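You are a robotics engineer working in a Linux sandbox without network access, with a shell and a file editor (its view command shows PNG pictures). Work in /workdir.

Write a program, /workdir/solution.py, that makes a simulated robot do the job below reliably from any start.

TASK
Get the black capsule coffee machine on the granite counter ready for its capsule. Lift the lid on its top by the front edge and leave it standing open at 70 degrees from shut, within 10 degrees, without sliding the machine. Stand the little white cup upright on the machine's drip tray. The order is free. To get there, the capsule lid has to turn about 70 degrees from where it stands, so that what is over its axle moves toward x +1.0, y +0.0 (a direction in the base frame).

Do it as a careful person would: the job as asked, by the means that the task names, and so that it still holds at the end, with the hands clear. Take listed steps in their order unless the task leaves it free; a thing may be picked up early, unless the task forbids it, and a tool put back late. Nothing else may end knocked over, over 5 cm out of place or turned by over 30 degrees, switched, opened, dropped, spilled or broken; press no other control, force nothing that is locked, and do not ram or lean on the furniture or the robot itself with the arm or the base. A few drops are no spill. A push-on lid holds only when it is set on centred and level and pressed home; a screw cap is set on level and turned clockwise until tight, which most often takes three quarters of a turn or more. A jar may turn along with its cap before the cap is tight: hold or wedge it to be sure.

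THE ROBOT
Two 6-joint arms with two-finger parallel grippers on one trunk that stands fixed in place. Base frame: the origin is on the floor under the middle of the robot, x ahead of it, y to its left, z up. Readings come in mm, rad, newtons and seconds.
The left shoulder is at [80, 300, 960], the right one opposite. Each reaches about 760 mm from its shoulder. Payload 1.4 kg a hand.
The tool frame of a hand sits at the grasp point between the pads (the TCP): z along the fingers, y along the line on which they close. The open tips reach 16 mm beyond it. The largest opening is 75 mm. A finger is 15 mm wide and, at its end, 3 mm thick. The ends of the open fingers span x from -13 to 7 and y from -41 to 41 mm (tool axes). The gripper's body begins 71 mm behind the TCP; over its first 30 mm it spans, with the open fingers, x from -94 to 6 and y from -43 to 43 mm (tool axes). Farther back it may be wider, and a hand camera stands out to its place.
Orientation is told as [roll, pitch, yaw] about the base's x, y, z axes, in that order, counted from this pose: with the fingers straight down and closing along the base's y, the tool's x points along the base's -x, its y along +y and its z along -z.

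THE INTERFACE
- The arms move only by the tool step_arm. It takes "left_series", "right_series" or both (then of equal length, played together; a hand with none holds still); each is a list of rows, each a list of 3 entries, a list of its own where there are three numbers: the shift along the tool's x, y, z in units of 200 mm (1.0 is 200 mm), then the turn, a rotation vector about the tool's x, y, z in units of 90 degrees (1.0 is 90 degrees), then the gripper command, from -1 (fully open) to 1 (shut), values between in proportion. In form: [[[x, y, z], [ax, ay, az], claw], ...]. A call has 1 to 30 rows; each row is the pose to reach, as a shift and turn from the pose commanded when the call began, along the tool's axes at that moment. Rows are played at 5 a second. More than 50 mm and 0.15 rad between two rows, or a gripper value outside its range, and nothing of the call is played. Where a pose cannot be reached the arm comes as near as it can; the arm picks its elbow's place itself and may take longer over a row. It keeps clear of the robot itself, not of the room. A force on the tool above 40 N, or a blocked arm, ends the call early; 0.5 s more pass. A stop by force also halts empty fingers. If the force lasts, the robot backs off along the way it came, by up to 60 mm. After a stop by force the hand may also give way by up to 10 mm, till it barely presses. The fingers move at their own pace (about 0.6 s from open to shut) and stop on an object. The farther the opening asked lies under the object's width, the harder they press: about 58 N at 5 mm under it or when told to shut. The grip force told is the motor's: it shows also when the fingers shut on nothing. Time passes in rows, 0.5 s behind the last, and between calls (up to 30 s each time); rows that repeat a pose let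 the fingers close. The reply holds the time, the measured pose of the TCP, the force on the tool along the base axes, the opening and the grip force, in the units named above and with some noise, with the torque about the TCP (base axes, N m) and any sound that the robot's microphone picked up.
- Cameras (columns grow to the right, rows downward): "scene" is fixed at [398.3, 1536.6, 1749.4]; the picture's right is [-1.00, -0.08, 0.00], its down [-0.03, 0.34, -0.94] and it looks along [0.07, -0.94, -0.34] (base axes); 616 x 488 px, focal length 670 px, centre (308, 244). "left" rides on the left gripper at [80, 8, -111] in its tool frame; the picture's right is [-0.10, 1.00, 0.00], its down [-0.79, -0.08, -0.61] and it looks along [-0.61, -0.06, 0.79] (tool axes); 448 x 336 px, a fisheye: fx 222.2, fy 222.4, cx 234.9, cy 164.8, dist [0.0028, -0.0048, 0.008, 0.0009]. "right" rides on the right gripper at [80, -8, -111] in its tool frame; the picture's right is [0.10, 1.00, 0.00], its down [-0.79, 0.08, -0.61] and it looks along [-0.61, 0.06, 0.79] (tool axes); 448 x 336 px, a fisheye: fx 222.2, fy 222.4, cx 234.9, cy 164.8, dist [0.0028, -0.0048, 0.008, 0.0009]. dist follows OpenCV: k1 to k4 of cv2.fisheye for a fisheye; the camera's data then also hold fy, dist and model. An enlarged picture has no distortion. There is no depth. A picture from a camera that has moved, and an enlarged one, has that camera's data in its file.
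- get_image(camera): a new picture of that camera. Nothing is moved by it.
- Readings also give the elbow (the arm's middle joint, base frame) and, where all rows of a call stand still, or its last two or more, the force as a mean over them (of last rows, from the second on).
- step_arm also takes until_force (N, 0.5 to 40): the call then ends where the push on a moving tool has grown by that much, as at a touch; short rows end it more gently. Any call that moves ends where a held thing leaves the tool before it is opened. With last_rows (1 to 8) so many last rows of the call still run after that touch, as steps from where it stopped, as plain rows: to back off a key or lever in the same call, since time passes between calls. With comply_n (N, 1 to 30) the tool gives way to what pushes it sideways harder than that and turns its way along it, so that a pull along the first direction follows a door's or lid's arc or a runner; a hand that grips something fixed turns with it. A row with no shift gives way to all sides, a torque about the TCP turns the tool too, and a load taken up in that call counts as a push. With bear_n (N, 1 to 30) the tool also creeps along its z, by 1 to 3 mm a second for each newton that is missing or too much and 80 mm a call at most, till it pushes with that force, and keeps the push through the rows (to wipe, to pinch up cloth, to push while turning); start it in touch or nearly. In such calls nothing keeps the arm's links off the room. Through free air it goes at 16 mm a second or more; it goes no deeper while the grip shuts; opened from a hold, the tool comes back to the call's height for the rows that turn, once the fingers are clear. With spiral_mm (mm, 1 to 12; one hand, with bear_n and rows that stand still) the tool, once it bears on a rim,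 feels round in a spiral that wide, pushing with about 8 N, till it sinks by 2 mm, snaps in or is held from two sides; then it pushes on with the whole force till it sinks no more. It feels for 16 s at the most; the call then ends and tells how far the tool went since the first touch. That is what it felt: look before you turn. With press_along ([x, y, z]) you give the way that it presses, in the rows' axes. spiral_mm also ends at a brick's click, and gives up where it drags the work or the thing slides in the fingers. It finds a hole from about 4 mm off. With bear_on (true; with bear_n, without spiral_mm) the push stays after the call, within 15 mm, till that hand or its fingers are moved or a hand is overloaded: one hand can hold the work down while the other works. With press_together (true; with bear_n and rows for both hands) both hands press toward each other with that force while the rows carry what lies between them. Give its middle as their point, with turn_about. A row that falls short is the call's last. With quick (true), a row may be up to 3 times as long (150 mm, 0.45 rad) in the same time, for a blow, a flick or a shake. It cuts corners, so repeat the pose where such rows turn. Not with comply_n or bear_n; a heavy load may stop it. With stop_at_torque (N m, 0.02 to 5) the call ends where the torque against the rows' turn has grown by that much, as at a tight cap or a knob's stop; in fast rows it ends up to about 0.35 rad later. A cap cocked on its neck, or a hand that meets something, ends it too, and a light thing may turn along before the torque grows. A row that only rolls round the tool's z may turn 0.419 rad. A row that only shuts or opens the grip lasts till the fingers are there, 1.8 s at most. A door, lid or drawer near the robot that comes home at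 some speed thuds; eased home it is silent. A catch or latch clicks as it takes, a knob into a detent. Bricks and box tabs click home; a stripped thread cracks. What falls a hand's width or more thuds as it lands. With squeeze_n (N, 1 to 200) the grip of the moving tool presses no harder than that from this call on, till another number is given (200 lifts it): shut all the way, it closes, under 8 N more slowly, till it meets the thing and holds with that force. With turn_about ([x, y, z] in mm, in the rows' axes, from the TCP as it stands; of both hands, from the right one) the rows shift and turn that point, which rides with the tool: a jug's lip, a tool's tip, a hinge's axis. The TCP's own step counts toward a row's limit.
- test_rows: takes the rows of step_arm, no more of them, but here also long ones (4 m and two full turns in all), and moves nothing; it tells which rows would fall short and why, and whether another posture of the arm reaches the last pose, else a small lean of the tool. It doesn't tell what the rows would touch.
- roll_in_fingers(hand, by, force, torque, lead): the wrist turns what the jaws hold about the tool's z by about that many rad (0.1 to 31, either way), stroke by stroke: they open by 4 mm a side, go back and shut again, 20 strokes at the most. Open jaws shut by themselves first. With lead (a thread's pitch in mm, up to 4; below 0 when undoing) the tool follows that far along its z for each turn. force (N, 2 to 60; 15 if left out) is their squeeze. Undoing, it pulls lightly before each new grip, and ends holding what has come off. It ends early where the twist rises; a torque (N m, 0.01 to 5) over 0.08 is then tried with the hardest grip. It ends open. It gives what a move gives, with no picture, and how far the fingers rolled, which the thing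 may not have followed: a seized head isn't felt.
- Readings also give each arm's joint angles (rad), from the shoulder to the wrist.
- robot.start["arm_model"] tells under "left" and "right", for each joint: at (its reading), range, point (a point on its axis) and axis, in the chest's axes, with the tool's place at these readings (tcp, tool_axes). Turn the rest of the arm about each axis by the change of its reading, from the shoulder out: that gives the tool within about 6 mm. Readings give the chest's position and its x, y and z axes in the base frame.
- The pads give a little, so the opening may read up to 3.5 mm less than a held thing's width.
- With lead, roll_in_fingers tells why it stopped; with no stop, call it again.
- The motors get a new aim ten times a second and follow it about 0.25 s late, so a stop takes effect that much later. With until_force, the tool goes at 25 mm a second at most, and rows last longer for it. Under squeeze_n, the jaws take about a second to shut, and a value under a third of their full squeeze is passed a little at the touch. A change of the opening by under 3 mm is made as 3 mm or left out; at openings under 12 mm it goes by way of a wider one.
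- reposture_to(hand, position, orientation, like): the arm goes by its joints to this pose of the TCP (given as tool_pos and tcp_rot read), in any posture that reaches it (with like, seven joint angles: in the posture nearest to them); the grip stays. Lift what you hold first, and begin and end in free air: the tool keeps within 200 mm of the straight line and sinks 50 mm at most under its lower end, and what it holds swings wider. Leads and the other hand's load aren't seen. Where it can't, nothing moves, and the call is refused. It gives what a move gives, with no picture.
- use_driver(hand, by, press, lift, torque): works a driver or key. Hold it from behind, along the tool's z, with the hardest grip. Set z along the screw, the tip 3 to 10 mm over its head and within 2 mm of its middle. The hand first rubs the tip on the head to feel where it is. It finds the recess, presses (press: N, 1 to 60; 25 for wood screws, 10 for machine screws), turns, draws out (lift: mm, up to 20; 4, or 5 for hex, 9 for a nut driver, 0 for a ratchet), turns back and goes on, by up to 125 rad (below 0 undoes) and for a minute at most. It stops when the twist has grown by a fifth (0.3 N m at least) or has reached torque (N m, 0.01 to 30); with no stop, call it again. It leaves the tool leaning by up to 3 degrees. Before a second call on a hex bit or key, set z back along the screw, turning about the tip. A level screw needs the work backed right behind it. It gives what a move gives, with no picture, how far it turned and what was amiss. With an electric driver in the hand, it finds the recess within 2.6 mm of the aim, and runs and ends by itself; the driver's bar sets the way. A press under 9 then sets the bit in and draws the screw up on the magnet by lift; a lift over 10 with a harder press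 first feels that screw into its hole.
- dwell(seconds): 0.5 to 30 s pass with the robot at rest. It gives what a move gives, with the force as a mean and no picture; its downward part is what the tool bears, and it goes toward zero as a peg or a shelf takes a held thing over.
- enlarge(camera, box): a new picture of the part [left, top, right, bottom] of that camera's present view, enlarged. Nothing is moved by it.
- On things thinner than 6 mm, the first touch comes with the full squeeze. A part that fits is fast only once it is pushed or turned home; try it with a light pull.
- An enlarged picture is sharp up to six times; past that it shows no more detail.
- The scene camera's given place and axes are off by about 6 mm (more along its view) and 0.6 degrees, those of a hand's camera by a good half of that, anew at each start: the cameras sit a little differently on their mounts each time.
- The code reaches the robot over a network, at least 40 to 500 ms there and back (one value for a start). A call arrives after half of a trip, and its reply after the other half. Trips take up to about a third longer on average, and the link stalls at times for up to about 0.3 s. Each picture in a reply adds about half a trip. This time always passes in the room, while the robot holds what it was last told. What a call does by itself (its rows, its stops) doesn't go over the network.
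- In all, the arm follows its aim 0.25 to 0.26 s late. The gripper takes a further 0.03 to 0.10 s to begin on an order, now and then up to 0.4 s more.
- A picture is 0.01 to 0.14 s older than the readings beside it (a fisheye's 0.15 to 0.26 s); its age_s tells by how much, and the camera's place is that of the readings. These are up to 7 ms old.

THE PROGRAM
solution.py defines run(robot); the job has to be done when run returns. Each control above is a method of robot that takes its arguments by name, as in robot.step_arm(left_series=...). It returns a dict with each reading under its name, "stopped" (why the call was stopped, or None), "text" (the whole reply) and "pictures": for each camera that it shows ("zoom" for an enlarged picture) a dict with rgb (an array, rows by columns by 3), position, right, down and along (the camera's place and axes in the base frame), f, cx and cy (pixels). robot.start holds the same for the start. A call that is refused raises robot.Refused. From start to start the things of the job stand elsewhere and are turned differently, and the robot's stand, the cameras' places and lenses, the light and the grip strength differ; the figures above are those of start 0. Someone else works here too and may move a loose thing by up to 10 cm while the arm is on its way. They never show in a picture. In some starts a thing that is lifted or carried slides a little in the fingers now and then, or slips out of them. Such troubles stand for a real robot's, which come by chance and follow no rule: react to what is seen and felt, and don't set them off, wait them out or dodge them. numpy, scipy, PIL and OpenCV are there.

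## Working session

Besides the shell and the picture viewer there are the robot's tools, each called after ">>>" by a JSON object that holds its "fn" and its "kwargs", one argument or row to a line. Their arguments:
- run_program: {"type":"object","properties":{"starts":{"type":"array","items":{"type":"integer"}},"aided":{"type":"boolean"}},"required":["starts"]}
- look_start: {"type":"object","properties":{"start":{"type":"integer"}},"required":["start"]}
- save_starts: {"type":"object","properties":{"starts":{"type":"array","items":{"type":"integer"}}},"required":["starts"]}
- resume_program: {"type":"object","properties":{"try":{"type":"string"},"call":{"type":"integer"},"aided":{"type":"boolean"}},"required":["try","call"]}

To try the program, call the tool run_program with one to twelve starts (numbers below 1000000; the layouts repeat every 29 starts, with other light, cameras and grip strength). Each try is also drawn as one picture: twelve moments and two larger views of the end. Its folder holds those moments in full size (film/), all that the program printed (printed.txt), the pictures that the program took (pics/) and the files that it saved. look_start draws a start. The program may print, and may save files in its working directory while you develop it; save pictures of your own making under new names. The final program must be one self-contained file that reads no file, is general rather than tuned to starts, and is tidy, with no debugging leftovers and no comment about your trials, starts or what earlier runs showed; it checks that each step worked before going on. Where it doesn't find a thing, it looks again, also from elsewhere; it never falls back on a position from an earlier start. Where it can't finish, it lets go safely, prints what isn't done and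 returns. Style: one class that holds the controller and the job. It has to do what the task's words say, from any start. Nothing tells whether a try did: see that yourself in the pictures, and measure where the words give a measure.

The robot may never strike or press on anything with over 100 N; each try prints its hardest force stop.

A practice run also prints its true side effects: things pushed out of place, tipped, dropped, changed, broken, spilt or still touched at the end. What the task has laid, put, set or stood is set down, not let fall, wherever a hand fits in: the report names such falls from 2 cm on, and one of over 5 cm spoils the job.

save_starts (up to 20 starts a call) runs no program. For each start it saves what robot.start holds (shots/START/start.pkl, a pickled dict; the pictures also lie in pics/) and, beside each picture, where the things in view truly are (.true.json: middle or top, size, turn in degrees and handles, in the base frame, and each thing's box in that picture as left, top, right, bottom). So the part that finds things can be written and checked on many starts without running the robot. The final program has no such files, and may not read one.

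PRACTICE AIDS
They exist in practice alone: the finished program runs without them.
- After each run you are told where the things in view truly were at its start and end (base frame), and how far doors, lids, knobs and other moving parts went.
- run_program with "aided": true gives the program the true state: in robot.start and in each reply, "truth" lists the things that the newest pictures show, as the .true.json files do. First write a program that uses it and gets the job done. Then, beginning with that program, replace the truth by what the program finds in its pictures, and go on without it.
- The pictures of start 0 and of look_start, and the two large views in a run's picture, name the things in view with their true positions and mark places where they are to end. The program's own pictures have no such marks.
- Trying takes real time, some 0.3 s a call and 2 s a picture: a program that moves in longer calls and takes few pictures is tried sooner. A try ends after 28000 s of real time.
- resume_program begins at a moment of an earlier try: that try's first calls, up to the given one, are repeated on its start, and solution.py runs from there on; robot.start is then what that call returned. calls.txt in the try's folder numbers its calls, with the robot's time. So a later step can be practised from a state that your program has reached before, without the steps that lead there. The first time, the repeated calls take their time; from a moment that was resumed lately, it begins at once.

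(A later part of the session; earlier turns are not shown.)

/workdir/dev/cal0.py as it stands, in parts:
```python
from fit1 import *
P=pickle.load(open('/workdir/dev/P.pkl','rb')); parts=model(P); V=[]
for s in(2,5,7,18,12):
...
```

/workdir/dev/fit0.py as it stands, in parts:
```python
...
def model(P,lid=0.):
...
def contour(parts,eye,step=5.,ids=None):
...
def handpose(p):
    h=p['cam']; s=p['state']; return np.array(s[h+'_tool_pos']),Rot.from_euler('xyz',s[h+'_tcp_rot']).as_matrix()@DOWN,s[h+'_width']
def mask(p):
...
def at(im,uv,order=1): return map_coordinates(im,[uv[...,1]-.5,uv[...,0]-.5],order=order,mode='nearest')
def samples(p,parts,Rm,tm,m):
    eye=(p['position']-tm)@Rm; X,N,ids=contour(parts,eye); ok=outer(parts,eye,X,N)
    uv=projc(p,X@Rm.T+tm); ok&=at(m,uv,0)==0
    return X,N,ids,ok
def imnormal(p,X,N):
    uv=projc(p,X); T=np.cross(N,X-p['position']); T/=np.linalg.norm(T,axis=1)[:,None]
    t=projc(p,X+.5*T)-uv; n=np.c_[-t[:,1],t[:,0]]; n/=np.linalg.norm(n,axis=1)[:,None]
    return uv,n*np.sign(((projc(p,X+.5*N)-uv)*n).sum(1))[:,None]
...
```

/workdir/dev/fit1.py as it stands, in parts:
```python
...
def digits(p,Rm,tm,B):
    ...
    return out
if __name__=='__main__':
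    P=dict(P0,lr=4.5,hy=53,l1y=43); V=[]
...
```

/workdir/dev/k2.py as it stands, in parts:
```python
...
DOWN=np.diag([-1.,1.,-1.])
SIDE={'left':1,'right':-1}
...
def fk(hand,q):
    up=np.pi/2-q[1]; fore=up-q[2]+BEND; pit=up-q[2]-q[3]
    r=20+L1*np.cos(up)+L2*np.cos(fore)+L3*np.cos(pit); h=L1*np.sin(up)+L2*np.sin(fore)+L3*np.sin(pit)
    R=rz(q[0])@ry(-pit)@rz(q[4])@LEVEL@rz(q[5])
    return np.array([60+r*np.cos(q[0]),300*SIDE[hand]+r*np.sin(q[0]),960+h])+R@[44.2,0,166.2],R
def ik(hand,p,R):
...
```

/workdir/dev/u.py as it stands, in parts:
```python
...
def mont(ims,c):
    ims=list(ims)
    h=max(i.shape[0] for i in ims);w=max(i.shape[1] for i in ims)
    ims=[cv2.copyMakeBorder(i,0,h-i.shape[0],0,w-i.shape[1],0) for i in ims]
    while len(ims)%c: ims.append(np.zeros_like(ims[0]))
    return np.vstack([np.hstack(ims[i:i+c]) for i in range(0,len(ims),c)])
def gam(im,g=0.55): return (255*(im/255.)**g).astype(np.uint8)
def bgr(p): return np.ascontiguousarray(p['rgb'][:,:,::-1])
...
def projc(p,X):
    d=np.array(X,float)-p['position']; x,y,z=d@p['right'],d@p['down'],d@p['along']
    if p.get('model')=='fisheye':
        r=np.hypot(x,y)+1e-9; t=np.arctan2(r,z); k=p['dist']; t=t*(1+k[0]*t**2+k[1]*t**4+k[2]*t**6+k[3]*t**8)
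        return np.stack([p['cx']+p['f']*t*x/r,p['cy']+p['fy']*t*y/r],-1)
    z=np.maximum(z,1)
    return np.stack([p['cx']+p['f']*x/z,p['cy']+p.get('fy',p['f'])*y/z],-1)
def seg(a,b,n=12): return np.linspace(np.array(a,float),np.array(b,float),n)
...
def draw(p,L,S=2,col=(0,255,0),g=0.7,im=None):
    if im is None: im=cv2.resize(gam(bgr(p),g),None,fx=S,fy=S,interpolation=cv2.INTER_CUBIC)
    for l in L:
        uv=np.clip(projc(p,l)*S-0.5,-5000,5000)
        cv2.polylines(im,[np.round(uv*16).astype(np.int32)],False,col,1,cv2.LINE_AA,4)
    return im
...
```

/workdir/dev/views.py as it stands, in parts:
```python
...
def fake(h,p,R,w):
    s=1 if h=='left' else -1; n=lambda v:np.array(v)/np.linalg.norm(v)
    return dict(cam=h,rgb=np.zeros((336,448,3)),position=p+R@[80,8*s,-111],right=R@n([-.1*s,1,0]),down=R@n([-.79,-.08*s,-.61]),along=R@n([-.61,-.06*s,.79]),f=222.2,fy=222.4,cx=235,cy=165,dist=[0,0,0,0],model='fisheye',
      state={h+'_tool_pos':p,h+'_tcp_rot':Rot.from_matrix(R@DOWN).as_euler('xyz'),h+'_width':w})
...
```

```bash
cd /workdir; cat > dev/cal1.py <<'E'
import sys; sys.path.insert(0,'/workdir/dev')
from k2 import *
from fit0 import handpose
np.set_printoptions(precision=1,suppress=True,linewidth=220)
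V=pickle.load(open('/tmp/V3.pkl','rb'))
def tw(a,b): return np.r_[b[0]-a[0],np.degrees(Rot.from_matrix(b[1]@a[1].T).as_rotvec())]
def jac(h,q): return np.array([tw(fk(h,q),fk(h,q+1e-5*e))/np.degrees(1e-5) for e in np.eye(6)]).T
def lever(h,q):
    def z(q):
        p,R=fk(h,q); return (p+R@[-30,0,-110])[2]
    return -np.array([(z(q+1e-4*e)-z(q))/1e-4 for e in np.eye(6)])/[1,350,330,100,100,30]
def design(v,use):
    h=v['p']['cam']; p,R,w=handpose(v['p']); q=ik(h,p,R); J=jac(h,q); A=[J]; sg=[[1,1,1,2.5,2.5,2.5]]
    c=R@[80,0,-111]
    if 'cam' in use:
        A.append(np.r_[R,np.zeros((3,3))]); A.append(np.array([np.r_[np.cross(a*np.pi/180,-c),a] for a in R.T]).T); sg+=[[2]*3,[.3]*3]
    if 'flex' in use: A.append((J*lever(h,q))[:,1:5]); sg.append([1]*4)
    if 'back' in use:
        b=np.zeros(6)
        for m in v['moves']: b=np.clip(b+np.degrees(m['q1']-m['q0'])/.3,-1,1)
        A.append(J*b); sg.append([.5]*6)
    if 'scale' in use: A.append(J*(q-np.radians([0,0,90,20,0,0]))); sg.append([1]*6)
    if 'base' in use:
        A.append(np.r_[np.eye(3),np.zeros((3,3))]); sg.append([3]*3)
    return np.hstack(A),np.concatenate(sg)
for use in([],['cam'],['cam','flex'],['cam','back'],['cam','scale'],['cam','base'],['cam','flex','back','scale','base']):
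  tot=[]; print(use)
  for s in(2,5,7,18,12):
    for h in SIDE:
        v=[x for x in V if x['s']==s and x['p']['cam']==h]; D=[design(x,use) for x in v]; sg=D[0][1]
        W=[np.linalg.inv(np.linalg.inv(x['H']+1e-6*np.eye(6))+np.diag([1,1,1,.2,.2,.2])**2) for x in v]; wt=np.ones(len(v))
        for it in range(12):
            H=np.diag(1/sg**2)+sum(k*A.T@w@A for (A,_),w,k in zip(D,W,wt)); b=sum(k*A.T@w@x['e'] for (A,_),w,k,x in zip(D,W,wt,v)); th=np.linalg.solve(H,b)
            r=np.array([x['e']-A@th for (A,_),x in zip(D,v)]); chi=np.array([a@w@a for a,w in zip(r,W)]); wt=1/(1+(chi/25)**2)
        good=chi<40; tot+=list(r[good])
        if len(use) in(1,5): print('  ',s,h[0],good.sum(),len(v),np.median(chi).round(1),th)
  print('  rms',np.sqrt(np.mean(np.square(tot),0)).round(2).tolist(),len(tot))
E
python3 dev/cal1.py
```

```text
[]
  rms [3.88, 3.35, 3.43, 0.53, 0.67, 0.6] 93
['cam']
   2 l 10 17 21.7 [-0.4  0.5 -0.7  0.8  2.1  0.6  2.5 -0.2  2.1 -0.1 -0.2  0. ]
   2 r 13 13 5.5 [ 0.2  1.5 -0.7  0.9 -1.1 -3.3 -1.4  2.1  3.   0.  -0.1 -0.2]
   5 l 10 17 12.3 [  0.1  -0.6   0.4  -1.4   0.1  -2.2   5.5  -1.9 -10.7   0.    0.    0.1]
   5 r 13 13 9.7 [ 0.5 -2.6  2.  -2.8  0.5  1.1  7.7  1.3 -9.3 -0.4 -0.6 -0. ]
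   7 l 10 17 16.9 [-0.  -0.9  0.6 -2.1 -0.1  2.1 -2.1 -1.6 -6.2 -0.   0.4  0.1]
   7 r 13 13 4.4 [-1.9  1.5 -0.7  2.3  3.2 -5.7 -4.4 -0.   4.4  0.  -0.2 -0.1]
   18 l 7 17 46.4 [ 1.9  2.  -1.   4.8 -3.3  2.4 -3.3  4.7  7.7 -0.   0.4 -0.2]
   18 r 13 13 2.1 [-0.  -0.6  0.6 -0.4  0.6  0.4  4.4 -1.1 -1.7 -0.1 -0.2  0.1]
   12 l 9 17 40.0 [ 0.8  1.8 -1.4  4.   1.2 -4.5 -5.8  0.9  4.4  0.3 -0.2 -0.1]
   12 r 13 13 9.1 [ 0.7 -1.7  1.4 -2.7 -0.4  2.6  7.5  0.4 -7.2  0.  -0.2  0. ]
  rms [3.21, 2.6, 3.14, 0.5, 0.59, 0.54] 111
['cam', 'flex']
  rms [3.07, 2.66, 2.9, 0.52, 0.62, 0.58] 114
['cam', 'back']
  rms [3.14, 2.46, 2.92, 0.49, 0.57, 0.51] 113
['cam', 'scale']
  rms [2.94, 2.45, 2.51, 0.48, 0.64, 0.65] 120
['cam', 'base']
  rms [2.92, 2.17, 2.36, 0.47, 0.61, 0.62] 122
['cam', 'flex', 'back', 'scale', 'base']
   2 l 11 17 24.6 [ 0.  -0.2 -0.1  0.9  1.6  0.8  0.7 -0.1  2.4 -0.4  0.3  0.   0.1 -0.6 -0.3 -0.3 -0.1  0.  -0.1 -0.3 -0.  -0.3  0.6 -0.   0.7  0.3  0.5 -0.5  0.2 -0.5 -3.3]
   2 r 13 13 2.6 [ 0.1  0.  -0.6  1.3 -1.7 -3.2 -1.4  1.4  2.8 -0.3 -0.1 -0.1  0.9  0.  -0.1 -0.  -0.2 -0.2 -0.2 -0.1 -0.1 -0.2  0.8 -0.4  0.4  0.3  0.2  0.   2.3  2.1 -1.8]
   5 l 13 17 12.0 [ 0.2 -1.1  0.5 -0.8 -0.6 -2.3  1.2 -1.6 -2.2 -0.6  0.8  0.  -0.3 -0.2 -0.8 -1.4 -0.1 -0.  -0.  -0.1 -0.1 -0.4  1.2  1.2  0.7 -0.1  0.5 -0.8 -6.3  6.1 -4.5]
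   5 r 13 13 2.5 [ -1.   -2.4   0.1  -2.2   1.7   0.7   4.7   2.4  -2.2  -0.3  -0.3  -0.1  -0.1   1.2  -0.6   0.4  -0.1  -0.    0.   -0.   -0.1  -0.    1.1   0.7  -0.5  -0.8  -0.1  -0.1 -11.3  -1.4  -2.1]
   7 l 14 17 9.2 [-0.2 -0.5 -0.  -1.7 -0.5  2.1 -3.7 -2.4 -1.  -0.3  0.7  0.1 -0.1  0.1 -0.6 -0.4 -0.2  0.1  0.  -0.1 -0.1 -0.3  0.6 -0.5 -0.2 -0.2  0.3 -0.3 -7.5  6.7 -1.7]
   7 r 13 13 1.4 [-1.6  0.6 -0.3  2.   2.9 -5.5 -4.1  0.3  2.3 -0.1 -0.3 -0.1  0.7 -0.2  0.6  0.3 -0.2 -0.  -0.   0.  -0.1 -0.1  0.2 -0.4  0.1  0.3  0.2 -0.   4.4  0.4 -1.3]
   18 l 12 17 10.9 [ 0.3  0.6 -0.5  5.2 -2.6  1.9 -3.1  1.9  2.3 -0.5  0.5 -0.1  0.8 -0.4 -0.1 -0.4 -0.3 -0.1 -0.  -0.1 -0.2 -0.4 -0.2 -0.1  1.4  0.8 -0.3 -0.2 12.5  9.3 -0.4]
   18 r 13 13 1.1 [-0.5 -0.8 -0.1 -0.1  0.9  0.2  2.9 -0.6 -0.1 -0.1 -0.1  0.   0.3  0.3 -0.1  0.2 -0.1  0.  -0.  -0.1 -0.1 -0.1  0.4 -0.1  0.  -0.1  0.  -0.1 -3.  -1.1 -2. ]
   12 l 14 17 8.1 [ 0.1 -0.  -0.3  4.5  1.3 -4.8 -7.  -0.5  3.8 -0.1  0.1 -0.   0.5 -0.6 -0.3 -1.5 -0.2 -0.  -0.1 -0.1 -0.  -0.3  0.6  0.2  1.2  0.4 -0.1 -0.5  9.2  5.1 -3.2]
   12 r 13 13 2.7 [-0.7 -1.8 -0.  -1.6  0.5  2.2  4.7  1.3 -1.4  0.   0.1 -0.   0.2  0.6 -0.7  0.3 -0.1 -0.   0.  -0.1 -0.1 -0.1  1.1  0.7 -0.2 -0.6  0.2  0.1 -9.8 -0.5 -3.3]
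  rms [2.62, 1.83, 1.95, 0.42, 0.55, 0.6] 129
```

```bash
cd /workdir; cat > dev/ba.py <<'E'
import sys; sys.path.insert(0,'/workdir/dev')
from fit1 import *
from k2 import fk,ik,SIDE
V=pickle.load(open('/tmp/V3.pkl','rb')); P=pickle.load(open('/workdir/dev/P.pkl','rb'))
def tw(a,b): return np.r_[b[0]-a[0],np.degrees(Rot.from_matrix(b[1]@a[1].T).as_rotvec())]
def rv(w): return Rot.from_rotvec(np.radians(w)).as_matrix()
def lever(h,q):
    def z(q):
        p,R=fk(h,q); return (p+R@[-30,0,-110])[2]
    return -np.array([(z(q+1e-4*e)-z(q))/1e-4 for e in np.eye(6)])/[1,350,330,100,100,30]
SG=np.r_[1,1,1,2.5,2.5,2.5, 2.5,2.5,2.5,.35,.35,.35, [.01,.7,.7,.7,.7,.3],[.2]*6,[float(sys.argv[1]) if len(sys.argv)>1 else 3]*3]
NU=np.r_[1,1,1,.15,.15,.15]
def campose(v,th,nu):
    h=v['p']['cam']; p,R=fk(h,v['q']+np.radians(th[:6]+th[12:18]*v['lev']+th[18:24]*v['back']))
    p=p+nu[:3]+th[24:27]; R=rv(nu[3:])@R
    return p+R@(v['cp']+th[6:9]),R@rv(th[9:12])@v['cR']
def pic(v,th,nu):
    c,A=campose(v,th,nu); return dict(v['p'],position=c,right=A[:,0],down=A[:,1],along=A[:,2])
def edges2(G,uv,n,rng):
    s=np.arange(-rng,rng+.01,.25); U=uv[:,None]+s[None,:,None]*n[:,None]
    a,b=at(G,U+1.*n[:,None]),at(G,U-1.*n[:,None]); g=np.log((a+25)/(b+25)); k=(g*np.exp(-.5*(s/rng)**2)).argmax(1); r=np.arange(len(k))
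    c=uv+s[k][:,None]*n; t=np.arange(-2.5,2.51,.25); I=at(G,c[:,None]+t[None,:,None]*n[:,None]); w=np.clip(np.diff(I,axis=1),0,None)**2+1e-9
    return s[k]+(w*(t[1:]+t[:-1])/2).sum(1)/w.sum(1),g[r,k]
for v in V:
    p=v['p']; q,R,w=handpose(p); v['q']=ik(p['cam'],q,R); v['lev']=lever(p['cam'],v['q']); b=np.zeros(6)
    for m in v['moves']: b=np.clip(b+np.degrees(m['q1']-m['q0'])/.3,-1,1)
    v['back']=b; v['cp']=(p['position']-q)@R; v['cR']=R.T@np.c_[p['right'],p['down'],p['along']]; v['nu']=np.zeros(6); v['m']=mask(p)
    v['G']=cv2.GaussianBlur(p['rgb'].astype(np.float32).mean(2),(0,0),.7); v['key']=(v['s'],p['cam'])
TH={v['key']:np.zeros(len(SG)) for v in V}
def chain(v):
    th=TH[v['key']]; x=np.r_[th,v['nu']]; f=lambda x:campose(v,x[:-6],x[-6:]); c0=f(x)
    return np.array([tw(c0,f(x+1e-3*e))*1e3 for e in np.eye(len(x))]).T
if __name__=='__main__':
  for key in TH:
    vs=[v for v in V if v['key']==key]; wt=np.ones(len(vs)); J=[chain(v)[:,:-6] for v in vs]
    E=[]
    for v in vs:
        p=v['p']; A=np.c_[p['right'],p['down'],p['along']]; E.append(tw((p['position'],A),((p['position']-v['tm'])@v['Rm']+[0,p['y0'],0],v['Rm'].T@A)))
    W=np.diag(1/np.array([5,5,5,1,1,1.])**2)
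    for it in range(10):
        th=np.linalg.solve(np.diag(1/SG**2)+sum(k*j.T@W@j for j,k in zip(J,wt)),sum(k*j.T@W@e for j,k,e in zip(J,wt,E)))
        wt=np.array([1/(1+((e-j@th)@W@(e-j@th)/12)**2) for j,e in zip(J,E)])
    TH[key]=th
  P['bias']=0.; P['bx']=539.; P['by']=36.; P['bz']=1102.; Pin=dict(P); keys=list(P); sig={k:5. for k in P}
  sig.update(tx0=.5,tz=.2,l3x=.3,l3z=.3,rz1=.2,tr=1,cr=2,hr=2,rr=2,pr=1,l0z=.1,bx=.5,by=.2,bz=.2,bias=1,cy=.3); Pin.update(cy=60,lr=5,rz1=1120,l3x=564,l3z=1222,tz=932)
  nk=len(keys); K=list(TH); nt=len(SG)
  for it,rg in enumerate((6,5,4,4,3,3,2,2,2)):
    n=nk+nt*len(K)+6*len(V); H=np.zeros((n,n)); b=np.zeros(n); Ms=[model(dict(P,**{k:P[k]+.1})) for k in keys[:-4]]; parts=model(P)
    for vi,v in enumerate(V):
        p=pic(v,TH[v['key']],v['nu']); t=np.array([0,p['y0'],0]); eye=p['position']-t
        X,N,ids,ok=samples(p,parts,np.eye(3),t,v['m']); W=X[ok]+t; uv,nr=imnormal(p,W,N[ok]); d,g=edges2(v['G'],uv,nr,rg); d-=P['bias']
        D6=lambda W:[-.1*e+0*W for e in np.eye(3)]+[-np.cross(e*.001745,W-p['position']) for e in np.eye(3)]
        Jp=np.stack([((projc(p,contour(M,eye,ids=ids)[0][ok]+t)-uv)*nr).sum(1) for M in Ms]+[d*0+.1]+[d*0]*3+[((projc(p,W+D)-uv)*nr).sum(1) for D in D6(W)],1)*10
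        w=np.clip(g-.1,0,.6)/(1+(d/max(.6,rg/3))**2); v['inl']=((abs(d)<.8)&(g>.2)).mean(); v['dbg']=(p,uv,nr,d,g); v['dig']=[]
        for s,u,_ in digits(dict(p,**{}),np.eye(3),t,(P['bx'],P['by'],P['bz'])):
            Wb=np.array([[P['bx'],s*P['by'],P['bz']]])+t; u0=projc(p,Wb)[0]
            Jb=np.c_[np.zeros((2,nk-3)),np.stack([projc(p,Wb+D)[0]-u0 for D in [[.1,0,0],[0,.1*s,0],[0,0,.1]]+D6(Wb)],1)*10]
            Jp=np.r_[Jp,Jb]; d=np.r_[d,u-u0]; w=np.r_[w,[3/(1+((u-u0)**2).sum()/(rg/2)**2)]*2]; v['dig'].append(u-u0)
        Jp=np.c_[Jp[:,:nk],Jp[:,nk:]@chain(v)]; k0=nk+nt*K.index(v['key']); k1=nk+nt*len(K)+6*vi
        ix=np.r_[:nk,k0:k0+nt,k1:k1+6]; H[np.ix_(ix,ix)]+=Jp.T@(Jp*w[:,None]); b[ix]+=Jp.T@(w*d)
    pr=np.r_[[20/sig[k]**2 for k in keys],np.tile(1/SG**2,len(K)),np.tile(1/NU**2,len(V))]
    cur=np.concatenate([[P[k]-Pin[k] for k in keys]]+[TH[k] for k in K]+[v['nu'] for v in V])
    x=np.linalg.solve(H+np.diag(pr),b-pr*cur)
    for i,k in enumerate(keys): P[k]+=x[i]
    for i,k in enumerate(K): TH[k]=TH[k]+x[nk+nt*i:][:nt]
    for vi,v in enumerate(V): v['nu']=v['nu']+x[nk+nt*len(K)+6*vi:][:6]
    print(it,round(np.mean([v['inl'] for v in V]),3),np.std([v['nu'] for v in V],0).round(2).tolist(),flush=True)
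  print({k:round(float(a),1) for k,a in P.items()})
  for k in K: print(k,TH[k])
  print('rms',np.sqrt(np.mean([TH[k]**2 for k in K],0)).round(2).tolist())
  pickle.dump((V,P,TH),open('/tmp/V4.pkl','wb'))
E
time python3 dev/ba.py
```

```text
0 0.317 [0.54, 0.54, 0.53, 0.09, 0.06, 0.12]
1 0.698 [0.57, 0.62, 0.57, 0.1, 0.07, 0.13]
2 0.738 [0.54, 0.63, 0.57, 0.09, 0.07, 0.12]
3 0.744 [0.53, 0.63, 0.58, 0.09, 0.07, 0.12]
4 0.751 [0.5, 0.62, 0.57, 0.09, 0.07, 0.1]
5 0.753 [0.49, 0.61, 0.57, 0.09, 0.06, 0.1]
6 0.757 [0.45, 0.58, 0.56, 0.08, 0.06, 0.08]
7 0.756 [0.44, 0.58, 0.56, 0.07, 0.06, 0.07]
8 0.758 [0.43, 0.58, 0.56, 0.07, 0.05, 0.07]
{'tx0': 505.1, 'ty': 56.3, 'tz': 931.9, 'tr': 3.7, 'cx0': 610.7, 'cx1': 732.1, 'cy': 59.9, 'cr': 11.3, 'hx0': 541.4, 'hy': 49.7, 'hz0': 1050.5, 'hz1': 1085.5, 'hr': 8.2, 'rx0': 541.5, 'ry': 55.8, 'rz0': 1084.5, 'rz1': 1120.0, 'rr': 6.2, 'px0': 560.5, 'px1': 665.1, 'py': 39.7, 'pz0': 1122.0, 'pz1': 1136.5, 'pr': 5.1, 'lr': 5.1, 'l0x': 642.3, 'l0z': 1128.0, 'l0y': 36.2, 'l1x': 586.9, 'l1z': 1192.6, 'l1y': 44.9, 'l2x': 571.4, 'l2z': 1214.3, 'l2y': 21.1, 'l3x': 564.0, 'l3z': 1222.0, 'bias': -0.8, 'bx': 539.0, 'by': 36.1, 'bz': 1102.0}
(2, 'left') [-0.4  0.5 -0.1  0.1  2.1  0.9  1.6  1.   2.2 -0.1 -0.1 -0.   0.  -0.2 -0.3  0.2 -0.2  0.  -0.1 -0.  -0.1 -0.2 -0.  -0.1  1.2 -1.5 -0.4]
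(2, 'right') [ 0.6  1.2 -0.6  1.  -1.8 -3.5 -3.4  2.2  1.5 -0.2 -0.  -0.2  0.  -0.1  0.2  0.   0.2 -0.2 -0.2 -0.1  0.  -0.1 -0.1 -0.2  4.8  3.4 -0.3]
(5, 'left') [-0.  -0.1  0.5 -2.2  0.1 -1.9  2.8 -0.2 -4.9  0.   0.2 -0.   0.   0.1 -0.4  0.1 -0.   0.1 -0.1 -0.  -0.1 -0.2 -0.1 -0.2 -7.6  2.4  1. ]
(5, 'right') [ -0.3  -1.6   0.2  -3.6   1.5   0.7   3.8   3.8  -5.7  -0.1  -0.3  -0.2  -0.    0.7   0.3   0.2   0.5  -0.   -0.1  -0.1   0.    0.   -0.1  -0.1 -10.9  -2.   -1.4]
(7, 'left') [-0.4 -0.3  0.6 -2.2 -0.3  2.1 -4.3 -0.9  0.7 -0.3  0.3  0.1  0.   0.1 -0.3 -0.4  0.  -0.2 -0.2 -0.  -0.  -0.1 -0.1 -0.1 -7.3  4.5  0.7]
(7, 'right') [-1.2  1.1 -0.7  2.4  2.4 -5.9 -6.2 -0.2  2.5  0.  -0.3 -0.1 -0.   0.2 -0.1  0.6  0.  -0.1 -0.2 -0.  -0.  -0.  -0.  -0.1  7.2  1.9 -1. ]
(18, 'left') [ 0.1  0.4 -0.6  4.8 -2.2  1.8 -3.1  1.4  0.2 -0.3  0.5 -0.  -0.  -0.1  0.8  0.4  0.5 -0.1 -0.2 -0.1  0.  -0.1 -0.1 -0.2 19.8  7.8 -2.2]
(18, 'right') [-0.1 -0.2  0.  -0.8  0.7  0.   1.3  0.1 -1.7  0.   0.  -0.   0.   0.2  0.1  0.3  0.2 -0.1 -0.1 -0.  -0.  -0.  -0.1 -0.1 -1.2  0.1 -0.8]
(12, 'left') [-0.2  0.7 -0.8  3.6  1.5 -4.8 -6.7 -0.2  0.4  0.3 -0.  -0.1  0.   0.1  0.2  0.6 -0.1 -0.2 -0.2 -0.1 -0.  -0.1 -0.  -0.2 12.5  4.2 -1.6]
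(12, 'right') [-0.1 -1.2  0.1 -3.1  0.4  2.   3.8  2.5 -3.9  0.3  0.1 -0.1 -0.   0.9  0.  -0.   0.2 -0.1 -0.1 -0.1  0.  -0.1 -0.2 -0.1 -9.5 -0.5 -1.3]
rms [0.48, 0.89, 0.5, 2.77, 1.53, 2.94, 4.04, 1.71, 2.97, 0.19, 0.23, 0.09, 0.0, 0.38, 0.35, 0.35, 0.26, 0.13, 0.14, 0.07, 0.04, 0.1, 0.1, 0.14, 9.72, 3.57, 1.19]
real	2m33.962s
user	4m37.343s
sys	0m1.130s
```

```bash
cd /workdir; cp /tmp/V4.pkl /tmp/V4a.pkl; cat > dev/cal2.py <<'E'
import sys; sys.path.insert(0,'/workdir/dev')
sys.argv=sys.argv[:1]
import ba
from ba import *
V,P,TH=pickle.load(open('/tmp/V4a.pkl','rb')); ba.TH.update(TH); parts=model(P)
for v in V:
    p,uv,nr,d,g=v['dbg']; p=pic(v,TH[v['key']],v['nu']); t=np.array([0,p['y0'],0])
    X,N,ids,ok=samples(p,parts,np.eye(3),t,v['m']); W=X[ok]+t; uv,nr=imnormal(p,W,N[ok]); d,g=edges2(v['G'],uv,nr,2); d-=P['bias']
    D6=lambda W:[-.1*e+0*W for e in np.eye(3)]+[-np.cross(e*.001745,W-p['position']) for e in np.eye(3)]
    J=np.stack([((projc(p,W+D)-uv)*nr).sum(1) for D in D6(W)],1)*10; w=np.clip(g-.1,0,.6)/(1+(d/.7)**2)
    for s,u,_ in digits(p,np.eye(3),t,(P['bx'],P['by'],P['bz'])):
        Wb=np.array([[P['bx'],s*P['by'],P['bz']]])+t; u0=projc(p,Wb)[0]
        J=np.r_[J,np.stack([projc(p,Wb+D)[0]-u0 for D in D6(Wb)],1)*10]; d=np.r_[d,u-u0]; w=np.r_[w,[3/(1+((u-u0)**2).sum())]*2]
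    v['Hc']=J.T@(J*w[:,None])+1e-6*np.eye(6); x=np.linalg.solve(v['Hc'],J.T@(w*d)); c,A=campose(v,TH[v['key']],v['nu']); v['obs']=(c+x[:3],rv(x[3:])@A)
    v['part']=None
pickle.dump([{k:v[k] for k in('s','key','q','lev','back','cp','cR','Hc','obs','inl')} for v in V],open('/workdir/dev/obs.pkl','wb')); pickle.dump(P,open('/workdir/dev/P2.pkl','wb'))
E
python3 dev/cal2.py; cat > dev/cal3.py <<'E'
import sys; sys.path.insert(0,'/workdir/dev')
from k2 import *
from scipy.optimize import least_squares
np.set_printoptions(precision=1,suppress=True,linewidth=220)
V=pickle.load(open('/workdir/dev/obs.pkl','rb'))
def tw(a,b): return np.r_[b[0]-a[0],np.degrees(cv2.Rodrigues(b[1]@a[1].T)[0].ravel())]
def rv(w): return cv2.Rodrigues(np.radians(w))[0]
def cam(v,th):
    p,R=fk(v['key'][1],v['q']+np.radians(th[:6]+th[12:18]*v['lev']+th[18:24]*v['back']+th[27:33]*(v['q']-np.radians([0,0,90,20,0,0])))); p=p+th[24:27]
    return p+R@(v['cp']+th[6:9]),R@rv(th[9:12])@v['cR']
for name,fl,bk,bs,sc in(('all',.7,.2,20,.01),('noflex',.001,.2,20,.01),('noback',.7,.001,20,.01),('scale',.7,.2,20,1)):
  SG=np.r_[1,1,1,3,3,3,[3]*3,[.35]*3,.001,[fl]*5,[bk]*6,[bs]*3,[sc]*6]; T=[];chi=[]
  for key in dict.fromkeys(v['key'] for v in V):
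    vs=[v for v in V if v['key']==key]; Ls=[np.linalg.cholesky(np.linalg.inv(np.linalg.inv(v['Hc'])+np.diag([.5,.5,.5,.08,.08,.08])**2)).T for v in vs]
    f=lambda th:np.concatenate([L@tw(cam(v,th),v['obs']) for v,L in zip(vs,Ls)]+[th/SG])
    r=least_squares(f,np.zeros(33)); T.append(r.x); chi.append(2*r.cost/len(vs))
    if name=='all':
        h=key[1]; q=ik(h,np.array([397,300*SIDE[h],886.]),DOWN); d=fk(h,q+np.radians(r.x[:6]))[0]-fk(h,q)[0]
        print(key,r.x[:6],r.x[6:12],r.x[13:18],r.x[24:27],'home',d)
  print(name,np.array(chi),np.mean(chi).round(2),'rms',np.sqrt(np.mean(np.square(T),0)).round(2).tolist()); print('  mean',np.mean(T,0).round(2).tolist())
E
python3 dev/cal3.py
```

```text
(2, 'left') [-0.4  0.6  0.2  0.   2.1  0.9] [ 1.6  1.1  1.8 -0.  -0.1 -0. ] [-0.2 -0.4  0.2 -0.2  0. ] [ 1.7 -1.8 -0.3] home [-1.8  4.5 -3.6]
(2, 'right') [ 0.7  0.9 -0.7  1.3 -1.9 -3.5] [-3.4  2.2  0.2 -0.2 -0.  -0.1] [-0.   0.3 -0.   0.1 -0.6] [ 7.2  3.8 -2.4] home [-2.7 -4.2 -1.3]
(5, 'left') [ 0.1  0.3  0.7 -2.6 -0.  -1.8] [ 2.8  0.1 -4.5  0.1  0.2 -0. ] [-0.  -0.7  0.3 -0.1 -0. ] [-9.4  2.1  2.1] home [ 6.8 -0.8 -6. ]
(5, 'right') [-0.8 -0.8 -0.4 -4.2  1.8  0.5] [ 3.3  3.7 -3.6 -0.1 -0.2 -0.1] [ 0.6  0.4  0.4  0.7 -0.2] [-17.3  -1.6   0.3] home [20.9  0.8  4. ]
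(7, 'left') [-0.4 -0.1  0.4 -2.5 -0.2  2.2] [-4.1 -0.6  2.4 -0.2  0.2  0. ] [ 0.1 -0.2 -0.3  0.  -0.5] [-9.6  4.4  2.2] home [ 8.5 -1.5 -2.4]
(7, 'right') [-0.9  0.3 -0.6  3.1  2.3 -5.7] [-6.4  0.2  0.5  0.1 -0.3 -0.1] [ 0.3 -0.1  0.5  0.1 -0.3] [12.9  2.4 -5.7] home [-10.1  -2.8   2.7]
(18, 'left') [-0.2 -0.3  0.2  5.5 -2.   1.7] [-3.2  0.9 -4.5 -0.4  0.5 -0. ] [-0.   0.3  0.2  0.9 -0.1] [27.4  7.9 -5.5] home [-23.4  -5.7   6.2]
(18, 'right') [-0.2 -0.2 -0.  -0.9  0.8 -0. ] [ 1.4 -0.2 -1.7  0.  -0.   0. ] [ 0.2  0.1  0.4  0.2 -0.3] [-1.7  0.7 -1.2] home [4.1 1.  0.7]
(12, 'left') [-0.4  0.3 -0.   4.   1.6 -4.9] [-6.6 -0.3 -2.5  0.3 -0.1 -0.1] [ 0.2 -0.3  0.5  0.1 -0.3] [17.4  4.  -3.3] home [-16.6  -1.3   2.4]
(12, 'right') [-0.6 -0.7 -0.3 -3.7  0.8  1.8] [ 3.5  2.2 -1.7  0.3  0.2 -0. ] [ 0.9  0.1  0.2  0.2 -0.6] [-15.7   0.6   0.6] home [17.9  0.1  2.8]
all [4.6 5.9 5.2 3.2 2.7 3.7 5.7 1.6 5.6 5. ] 4.32 rms [0.53, 0.53, 0.42, 3.19, 1.57, 2.88, 3.99, 1.63, 2.74, 0.2, 0.21, 0.06, 0.0, 0.39, 0.34, 0.34, 0.39, 0.34, 0.14, 0.07, 0.04, 0.11, 0.1, 0.14, 14.16, 3.6, 3.01, 0.0, 0.0, 0.0, 0.0, 0.0, 0.0]
  mean [-0.31, 0.02, -0.06, 0.01, 0.54, -0.89, -1.11, 0.93, -1.36, -0.01, 0.03, -0.04, -0.0, 0.22, -0.05, 0.25, 0.21, -0.28, -0.14, -0.06, -0.03, -0.09, -0.08, -0.14, 1.3, 2.26, -1.32, 0.0, -0.0, 0.0, -0.0, 0.0, -0.0]
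noflex [4.7 6.1 5.4 4.2 3.1 4.  6.1 1.9 5.8 6.2] 4.76 rms [0.51, 0.5, 0.38, 3.26, 1.56, 2.86, 4.11, 1.81, 3.42, 0.19, 0.23, 0.07, 0.0, 0.0, 0.0, 0.0, 0.0, 0.0, 0.14, 0.06, 0.03, 0.1, 0.09, 0.14, 14.69, 3.51, 3.41, 0.0, 0.0, 0.0, 0.0, 0.0, 0.0]
  mean [-0.3, 0.36, -0.2, 0.21, 0.54, -0.88, -1.15, 1.09, -1.82, -0.01, 0.02, -0.05, 0.0, 0.0, 0.0, 0.0, 0.0, -0.0, -0.14, -0.04, -0.02, -0.08, -0.07, -0.13, 1.24, 2.06, -1.62, 0.0, 0.0, 0.0, -0.0, 0.0, 0.0]
noback [ 8.6 12.3  8.8  6.3  4.8  7.5  9.1  4.8  9.6 10.2] 8.19 rms [0.51, 0.55, 0.55, 3.15, 1.55, 2.89, 3.99, 1.51, 3.34, 0.19, 0.22, 0.06, 0.0, 0.33, 0.34, 0.55, 0.51, 0.17, 0.0, 0.0, 0.0, 0.0, 0.0, 0.0, 14.78, 3.95, 3.83, 0.0, 0.0, 0.0, 0.0, 0.0, 0.0]
  mean [-0.31, -0.37, 0.29, -0.03, 0.54, -0.92, -0.69, 0.79, -1.81, 0.01, 0.04, -0.04, -0.0, 0.29, -0.19, 0.46, 0.38, -0.1, -0.0, -0.0, 0.0, -0.0, 0.0, -0.0, 3.56, 2.76, -1.78, 0.0, 0.0, 0.0, -0.0, 0.0, -0.0]
scale [3.9 4.3 4.2 2.9 2.7 3.2 4.8 1.4 4.1 4.6] 3.62 rms [0.62, 0.63, 0.51, 3.3, 1.56, 2.94, 3.95, 1.62, 2.14, 0.2, 0.21, 0.06, 0.0, 0.33, 0.6, 0.34, 0.35, 0.37, 0.15, 0.05, 0.04, 0.1, 0.09, 0.12, 13.73, 4.02, 3.05, 0.52, 0.28, 0.29, 0.29, 0.28, 0.07]
  mean [-0.44, -0.38, 0.28, 0.5, 0.53, -0.97, -0.99, 0.96, -0.6, -0.06, 0.01, -0.04, 0.0, 0.13, -0.03, -0.13, 0.28, -0.25, -0.15, -0.04, -0.03, -0.08, -0.08, -0.11, 2.63, 2.93, -1.81, 0.43, 0.06, -0.13, -0.23, 0.18, -0.04]
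```

```bash
cd /workdir
cat > /tmp/a.py <<'E'
import sys; sys.path.insert(0,'/workdir/dev')
from u import *
from fit0 import handpose
ims=[]
for r,i in (('024_start7',3),('024_start7',18),('024_start12',11),('024_start5',22),('023_start4',5),('023_start6',8)):
    p=pickle.load(open(f'runs/{r}/log.pkl','rb'))[i]; q,R,w=handpose(p); print(w,p['f'],p['cx'],p['cy'])
    L=[seg([x0,s*(w/2+t0),z0],[x1,s*(w/2+t1),z1])@R.T+q for s in(1,-1) for x0,t0,z0,x1,t1,z1 in[(7,0,16,7,3,16),(7,3,16,-13,3,16),(7,3,16,7,3,10)]]
    im=draw(p,L,3,g=.6); ims.append(im[330:900,400:1000])
cv2.imwrite('v/m1.png',mont(ims,3))
E
python3 /tmp/a.py
```

```text
0.0 222.2 234.9 164.8
0.0 222.2 234.9 164.8
0.0 222.2 234.9 164.8
0.0 222.2 234.9 164.8
74.9 222.2 234.9 164.8
75.0 222.2 234.9 164.8
```

View /workdir/v/m1.png

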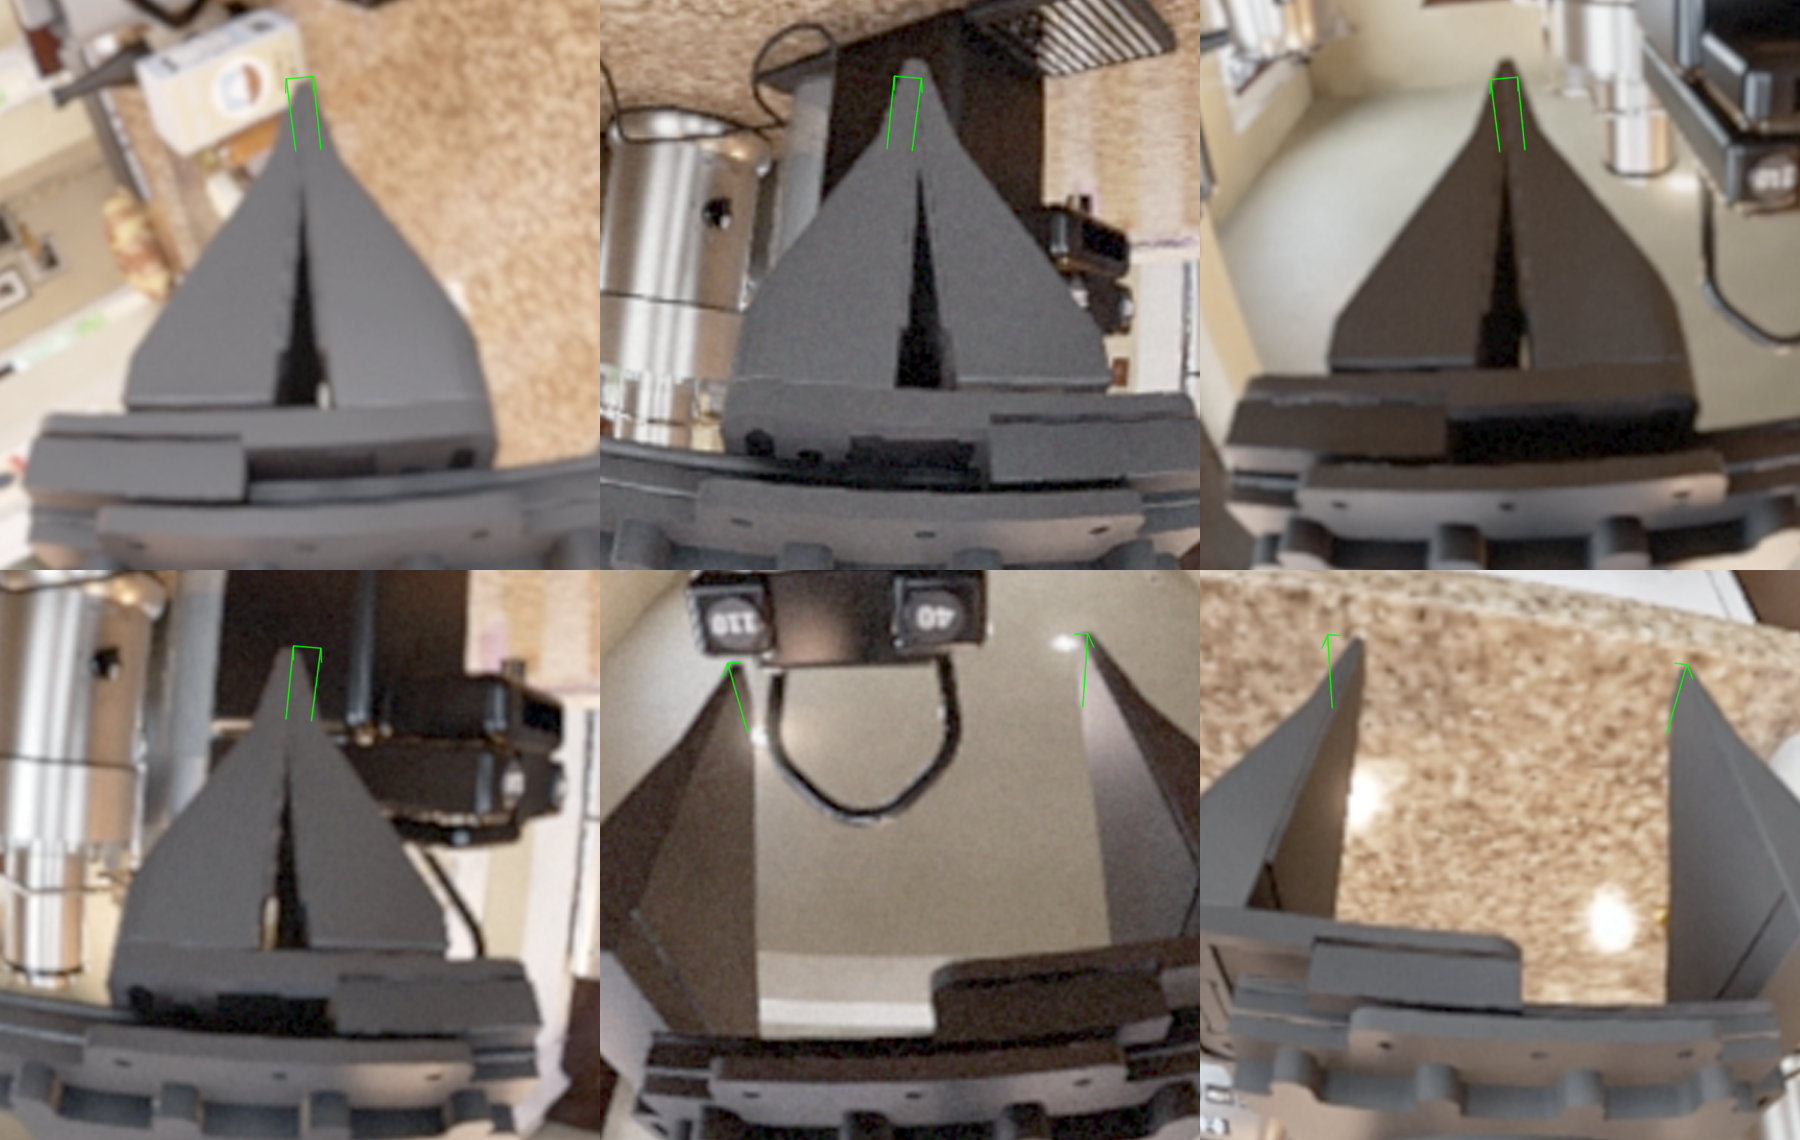

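```bash
cd /workdir; cat > /tmp/a.py <<'E'
import sys; sys.path.insert(0,'/workdir/dev')
sys.argv=sys.argv[:1]
exec(open('dev/cal3.py').read().split('for name,fl')[0])
from u import projc,mont
from fit0 import at
SG=np.r_[.5,.5,.5,3,3,3,[3.5]*3,[.3]*3,.001,[.2]*5,[.2]*6,[20]*3,[.001]*6]; ims=[]; TH={}
zz,yy=np.mgrid[25:-70:-.25,-40:40:.25]; prof=[]
for key in dict.fromkeys(v['key'] for v in V):
    vs=[v for v in V if v['key']==key]; Ls=[np.linalg.cholesky(np.linalg.inv(np.linalg.inv(v['Hc'])+np.diag([.5,.5,.5,.08,.08,.08])**2)).T for v in vs]
    h=key[1]; q=ik(h,np.array([397,300*SIDE[h],886.]),DOWN)
    f=lambda th:np.concatenate([L@tw(cam(v,th),v['obs']) for v,L in zip(vs,Ls)]+[th/SG,(th[24:27]+fk(h,q+np.radians(th[:6]))[0]-fk(h,q)[0])/3])
    r=least_squares(f,np.zeros(33)); th=r.x; TH[key]=th
    L=[p for p in pickle.load(open(f'runs/024_start{key[0]}/log.pkl','rb')) if p['cam']==h]; G=0
    for p,v in zip(L,vs):
        A=rv(th[9:12])@v['cR']; c=dict(p,position=v['cp']+th[6:9],right=A[:,0],down=A[:,1],along=A[:,2])
        G=G+at(p['rgb'].astype(np.float32).mean(2),projc(c,np.stack([7+0*yy,yy,zz],-1)))/len(L)
    G=cv2.GaussianBlur(G,(0,0),1.5); gy=np.gradient(G,axis=1); row=[]
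    for z in(12,6,0,-6,-12,-20,-30,-40,-48,-54):
        i=int((25-z)*4); row.append((yy[0,:160][np.argmin(gy[i,:160])],yy[0,160:][np.argmax(gy[i,160:])]))
    row=np.array(row); tip=zz[np.argmin(np.gradient(G,axis=0)[:70,150:170].mean(1)),0]
    print(key,th[6:9],np.sqrt(np.diag(np.linalg.inv(r.jac.T@r.jac)))[6:9],'tip',tip,'mid',row.mean(1)[[1,4,7]],'half',np.diff(row)[:,0]/2)
    ims.append(np.clip(G*1.5,0,255).astype(np.uint8))
cv2.imwrite('v/m1.png',mont(ims,5)); pickle.dump(TH,open('dev/TH.pkl','wb'))
E
python3 /tmp/a.py
```

```text
(2, 'left') [1.6 1.2 2.4] [0.4 0.8 0.9] tip 11.25 mid [0.5 0.9 0.4] half [17.9  2.5  3.6  4.1  5.9  8.1 12.1 16.1 19.8 22. ]
(2, 'right') [-3.6  2.8  0.4] [0.8 1.  1.2] tip 8.75 mid [ 6.1  7.4 -6.2] half [20.1 27.4 18.1 18.8 27.4 23.2 15.9  8.5 10.4 21.6]
(5, 'left') [ 2.9  0.1 -4.1] [0.4 0.8 0.9] tip 12.0 mid [1.2 1.1 1. ] half [ 1.9  2.5  3.6  4.6  5.6  8.5 12.6 16.8 20.1 22.4]
(5, 'right') [ 3.6  4.2 -5.2] [0.9 1.1 1.2] tip 11.25 mid [0.9 0.9 1.2] half [ 2.9  2.6  3.9  4.9  6.1  9.  13.1 17.5 20.6 22.8]
(7, 'left') [-4.2 -0.5  3. ] [0.5 0.8 0.9] tip 11.0 mid [0.6 0.4 0.4] half [20.9  2.4  3.5  4.4  5.4  8.  12.2 16.4 19.6 22. ]
(7, 'right') [-6.5  0.4  0.2] [0.8 1.1 1.2] tip 11.25 mid [-13.    1.6   1. ] half [25.4 26.  33.5 21.2 23.6 26.2  7.2  1.2 10.9 12.1]
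(18, 'left') [-3.4  1.1 -5.2] [0.4 0.7 0.8] tip 7.75 mid [0.8 9.8 0.4] half [29.   1.8  2.6  4.  14.   6.8 11.1 15.1 18.4 20.8]
(18, 'right') [ 1.4  0.2 -2.1] [0.8 1.1 1.2] tip 10.5 mid [-18.5   7.1  -7.5] half [34.8 20.5 27.6 26.5 12.9 18.6  7.5  9.  19.9 22.5]
(12, 'left') [-6.8 -0.3 -3. ] [0.4 0.7 0.9] tip 8.75 mid [0.5 0.6 0.6] half [31.6  2.   3.1  4.1  5.1  7.4 11.4 15.6 19.1 21.5]
(12, 'right') [ 3.9  2.6 -2.3] [0.9 1.1 1.2] tip 13.0 mid [8.  0.6 0.9] half [19.6 10.2  3.8  5.1  5.9  9.1 13.1 17.4 20.8 23. ]
```

View /workdir/v/m1.png

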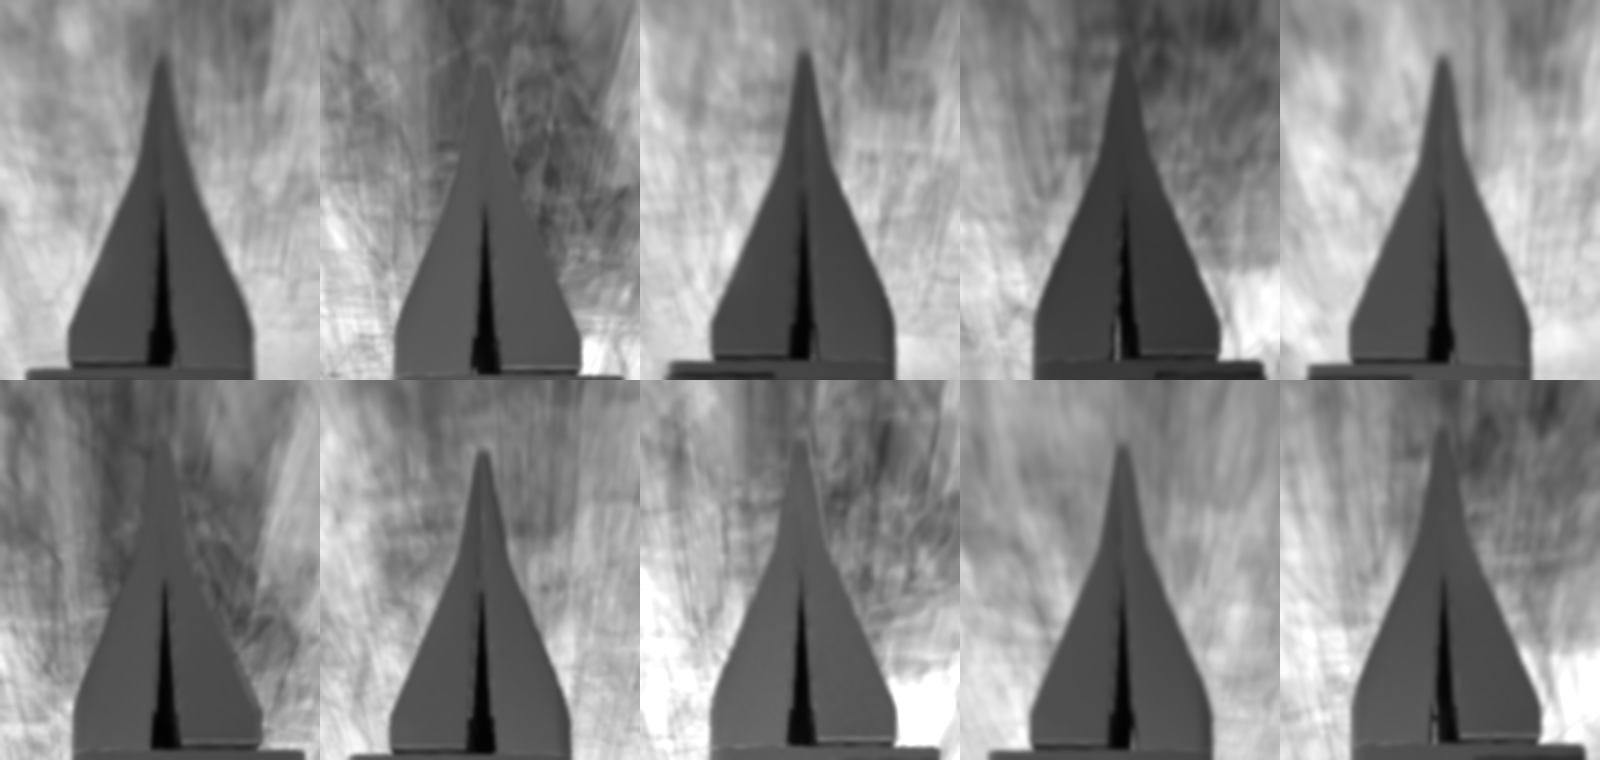

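```bash
cd /workdir; cat > /tmp/a.py <<'E'
import sys; sys.path.insert(0,'/workdir/dev')
from u import *
ims=[]
for s in (0,2,7,12,18,21):
    S=pickle.load(open(f'shots/{s}/start.pkl','rb'))
    ims+=[gam(bgr(S['pictures'][h]),.7)[60:336] for h in('left','right')]
cv2.imwrite('v/m1.png',mont(ims,4))
E
python3 /tmp/a.py
```

```text
(no output)
```

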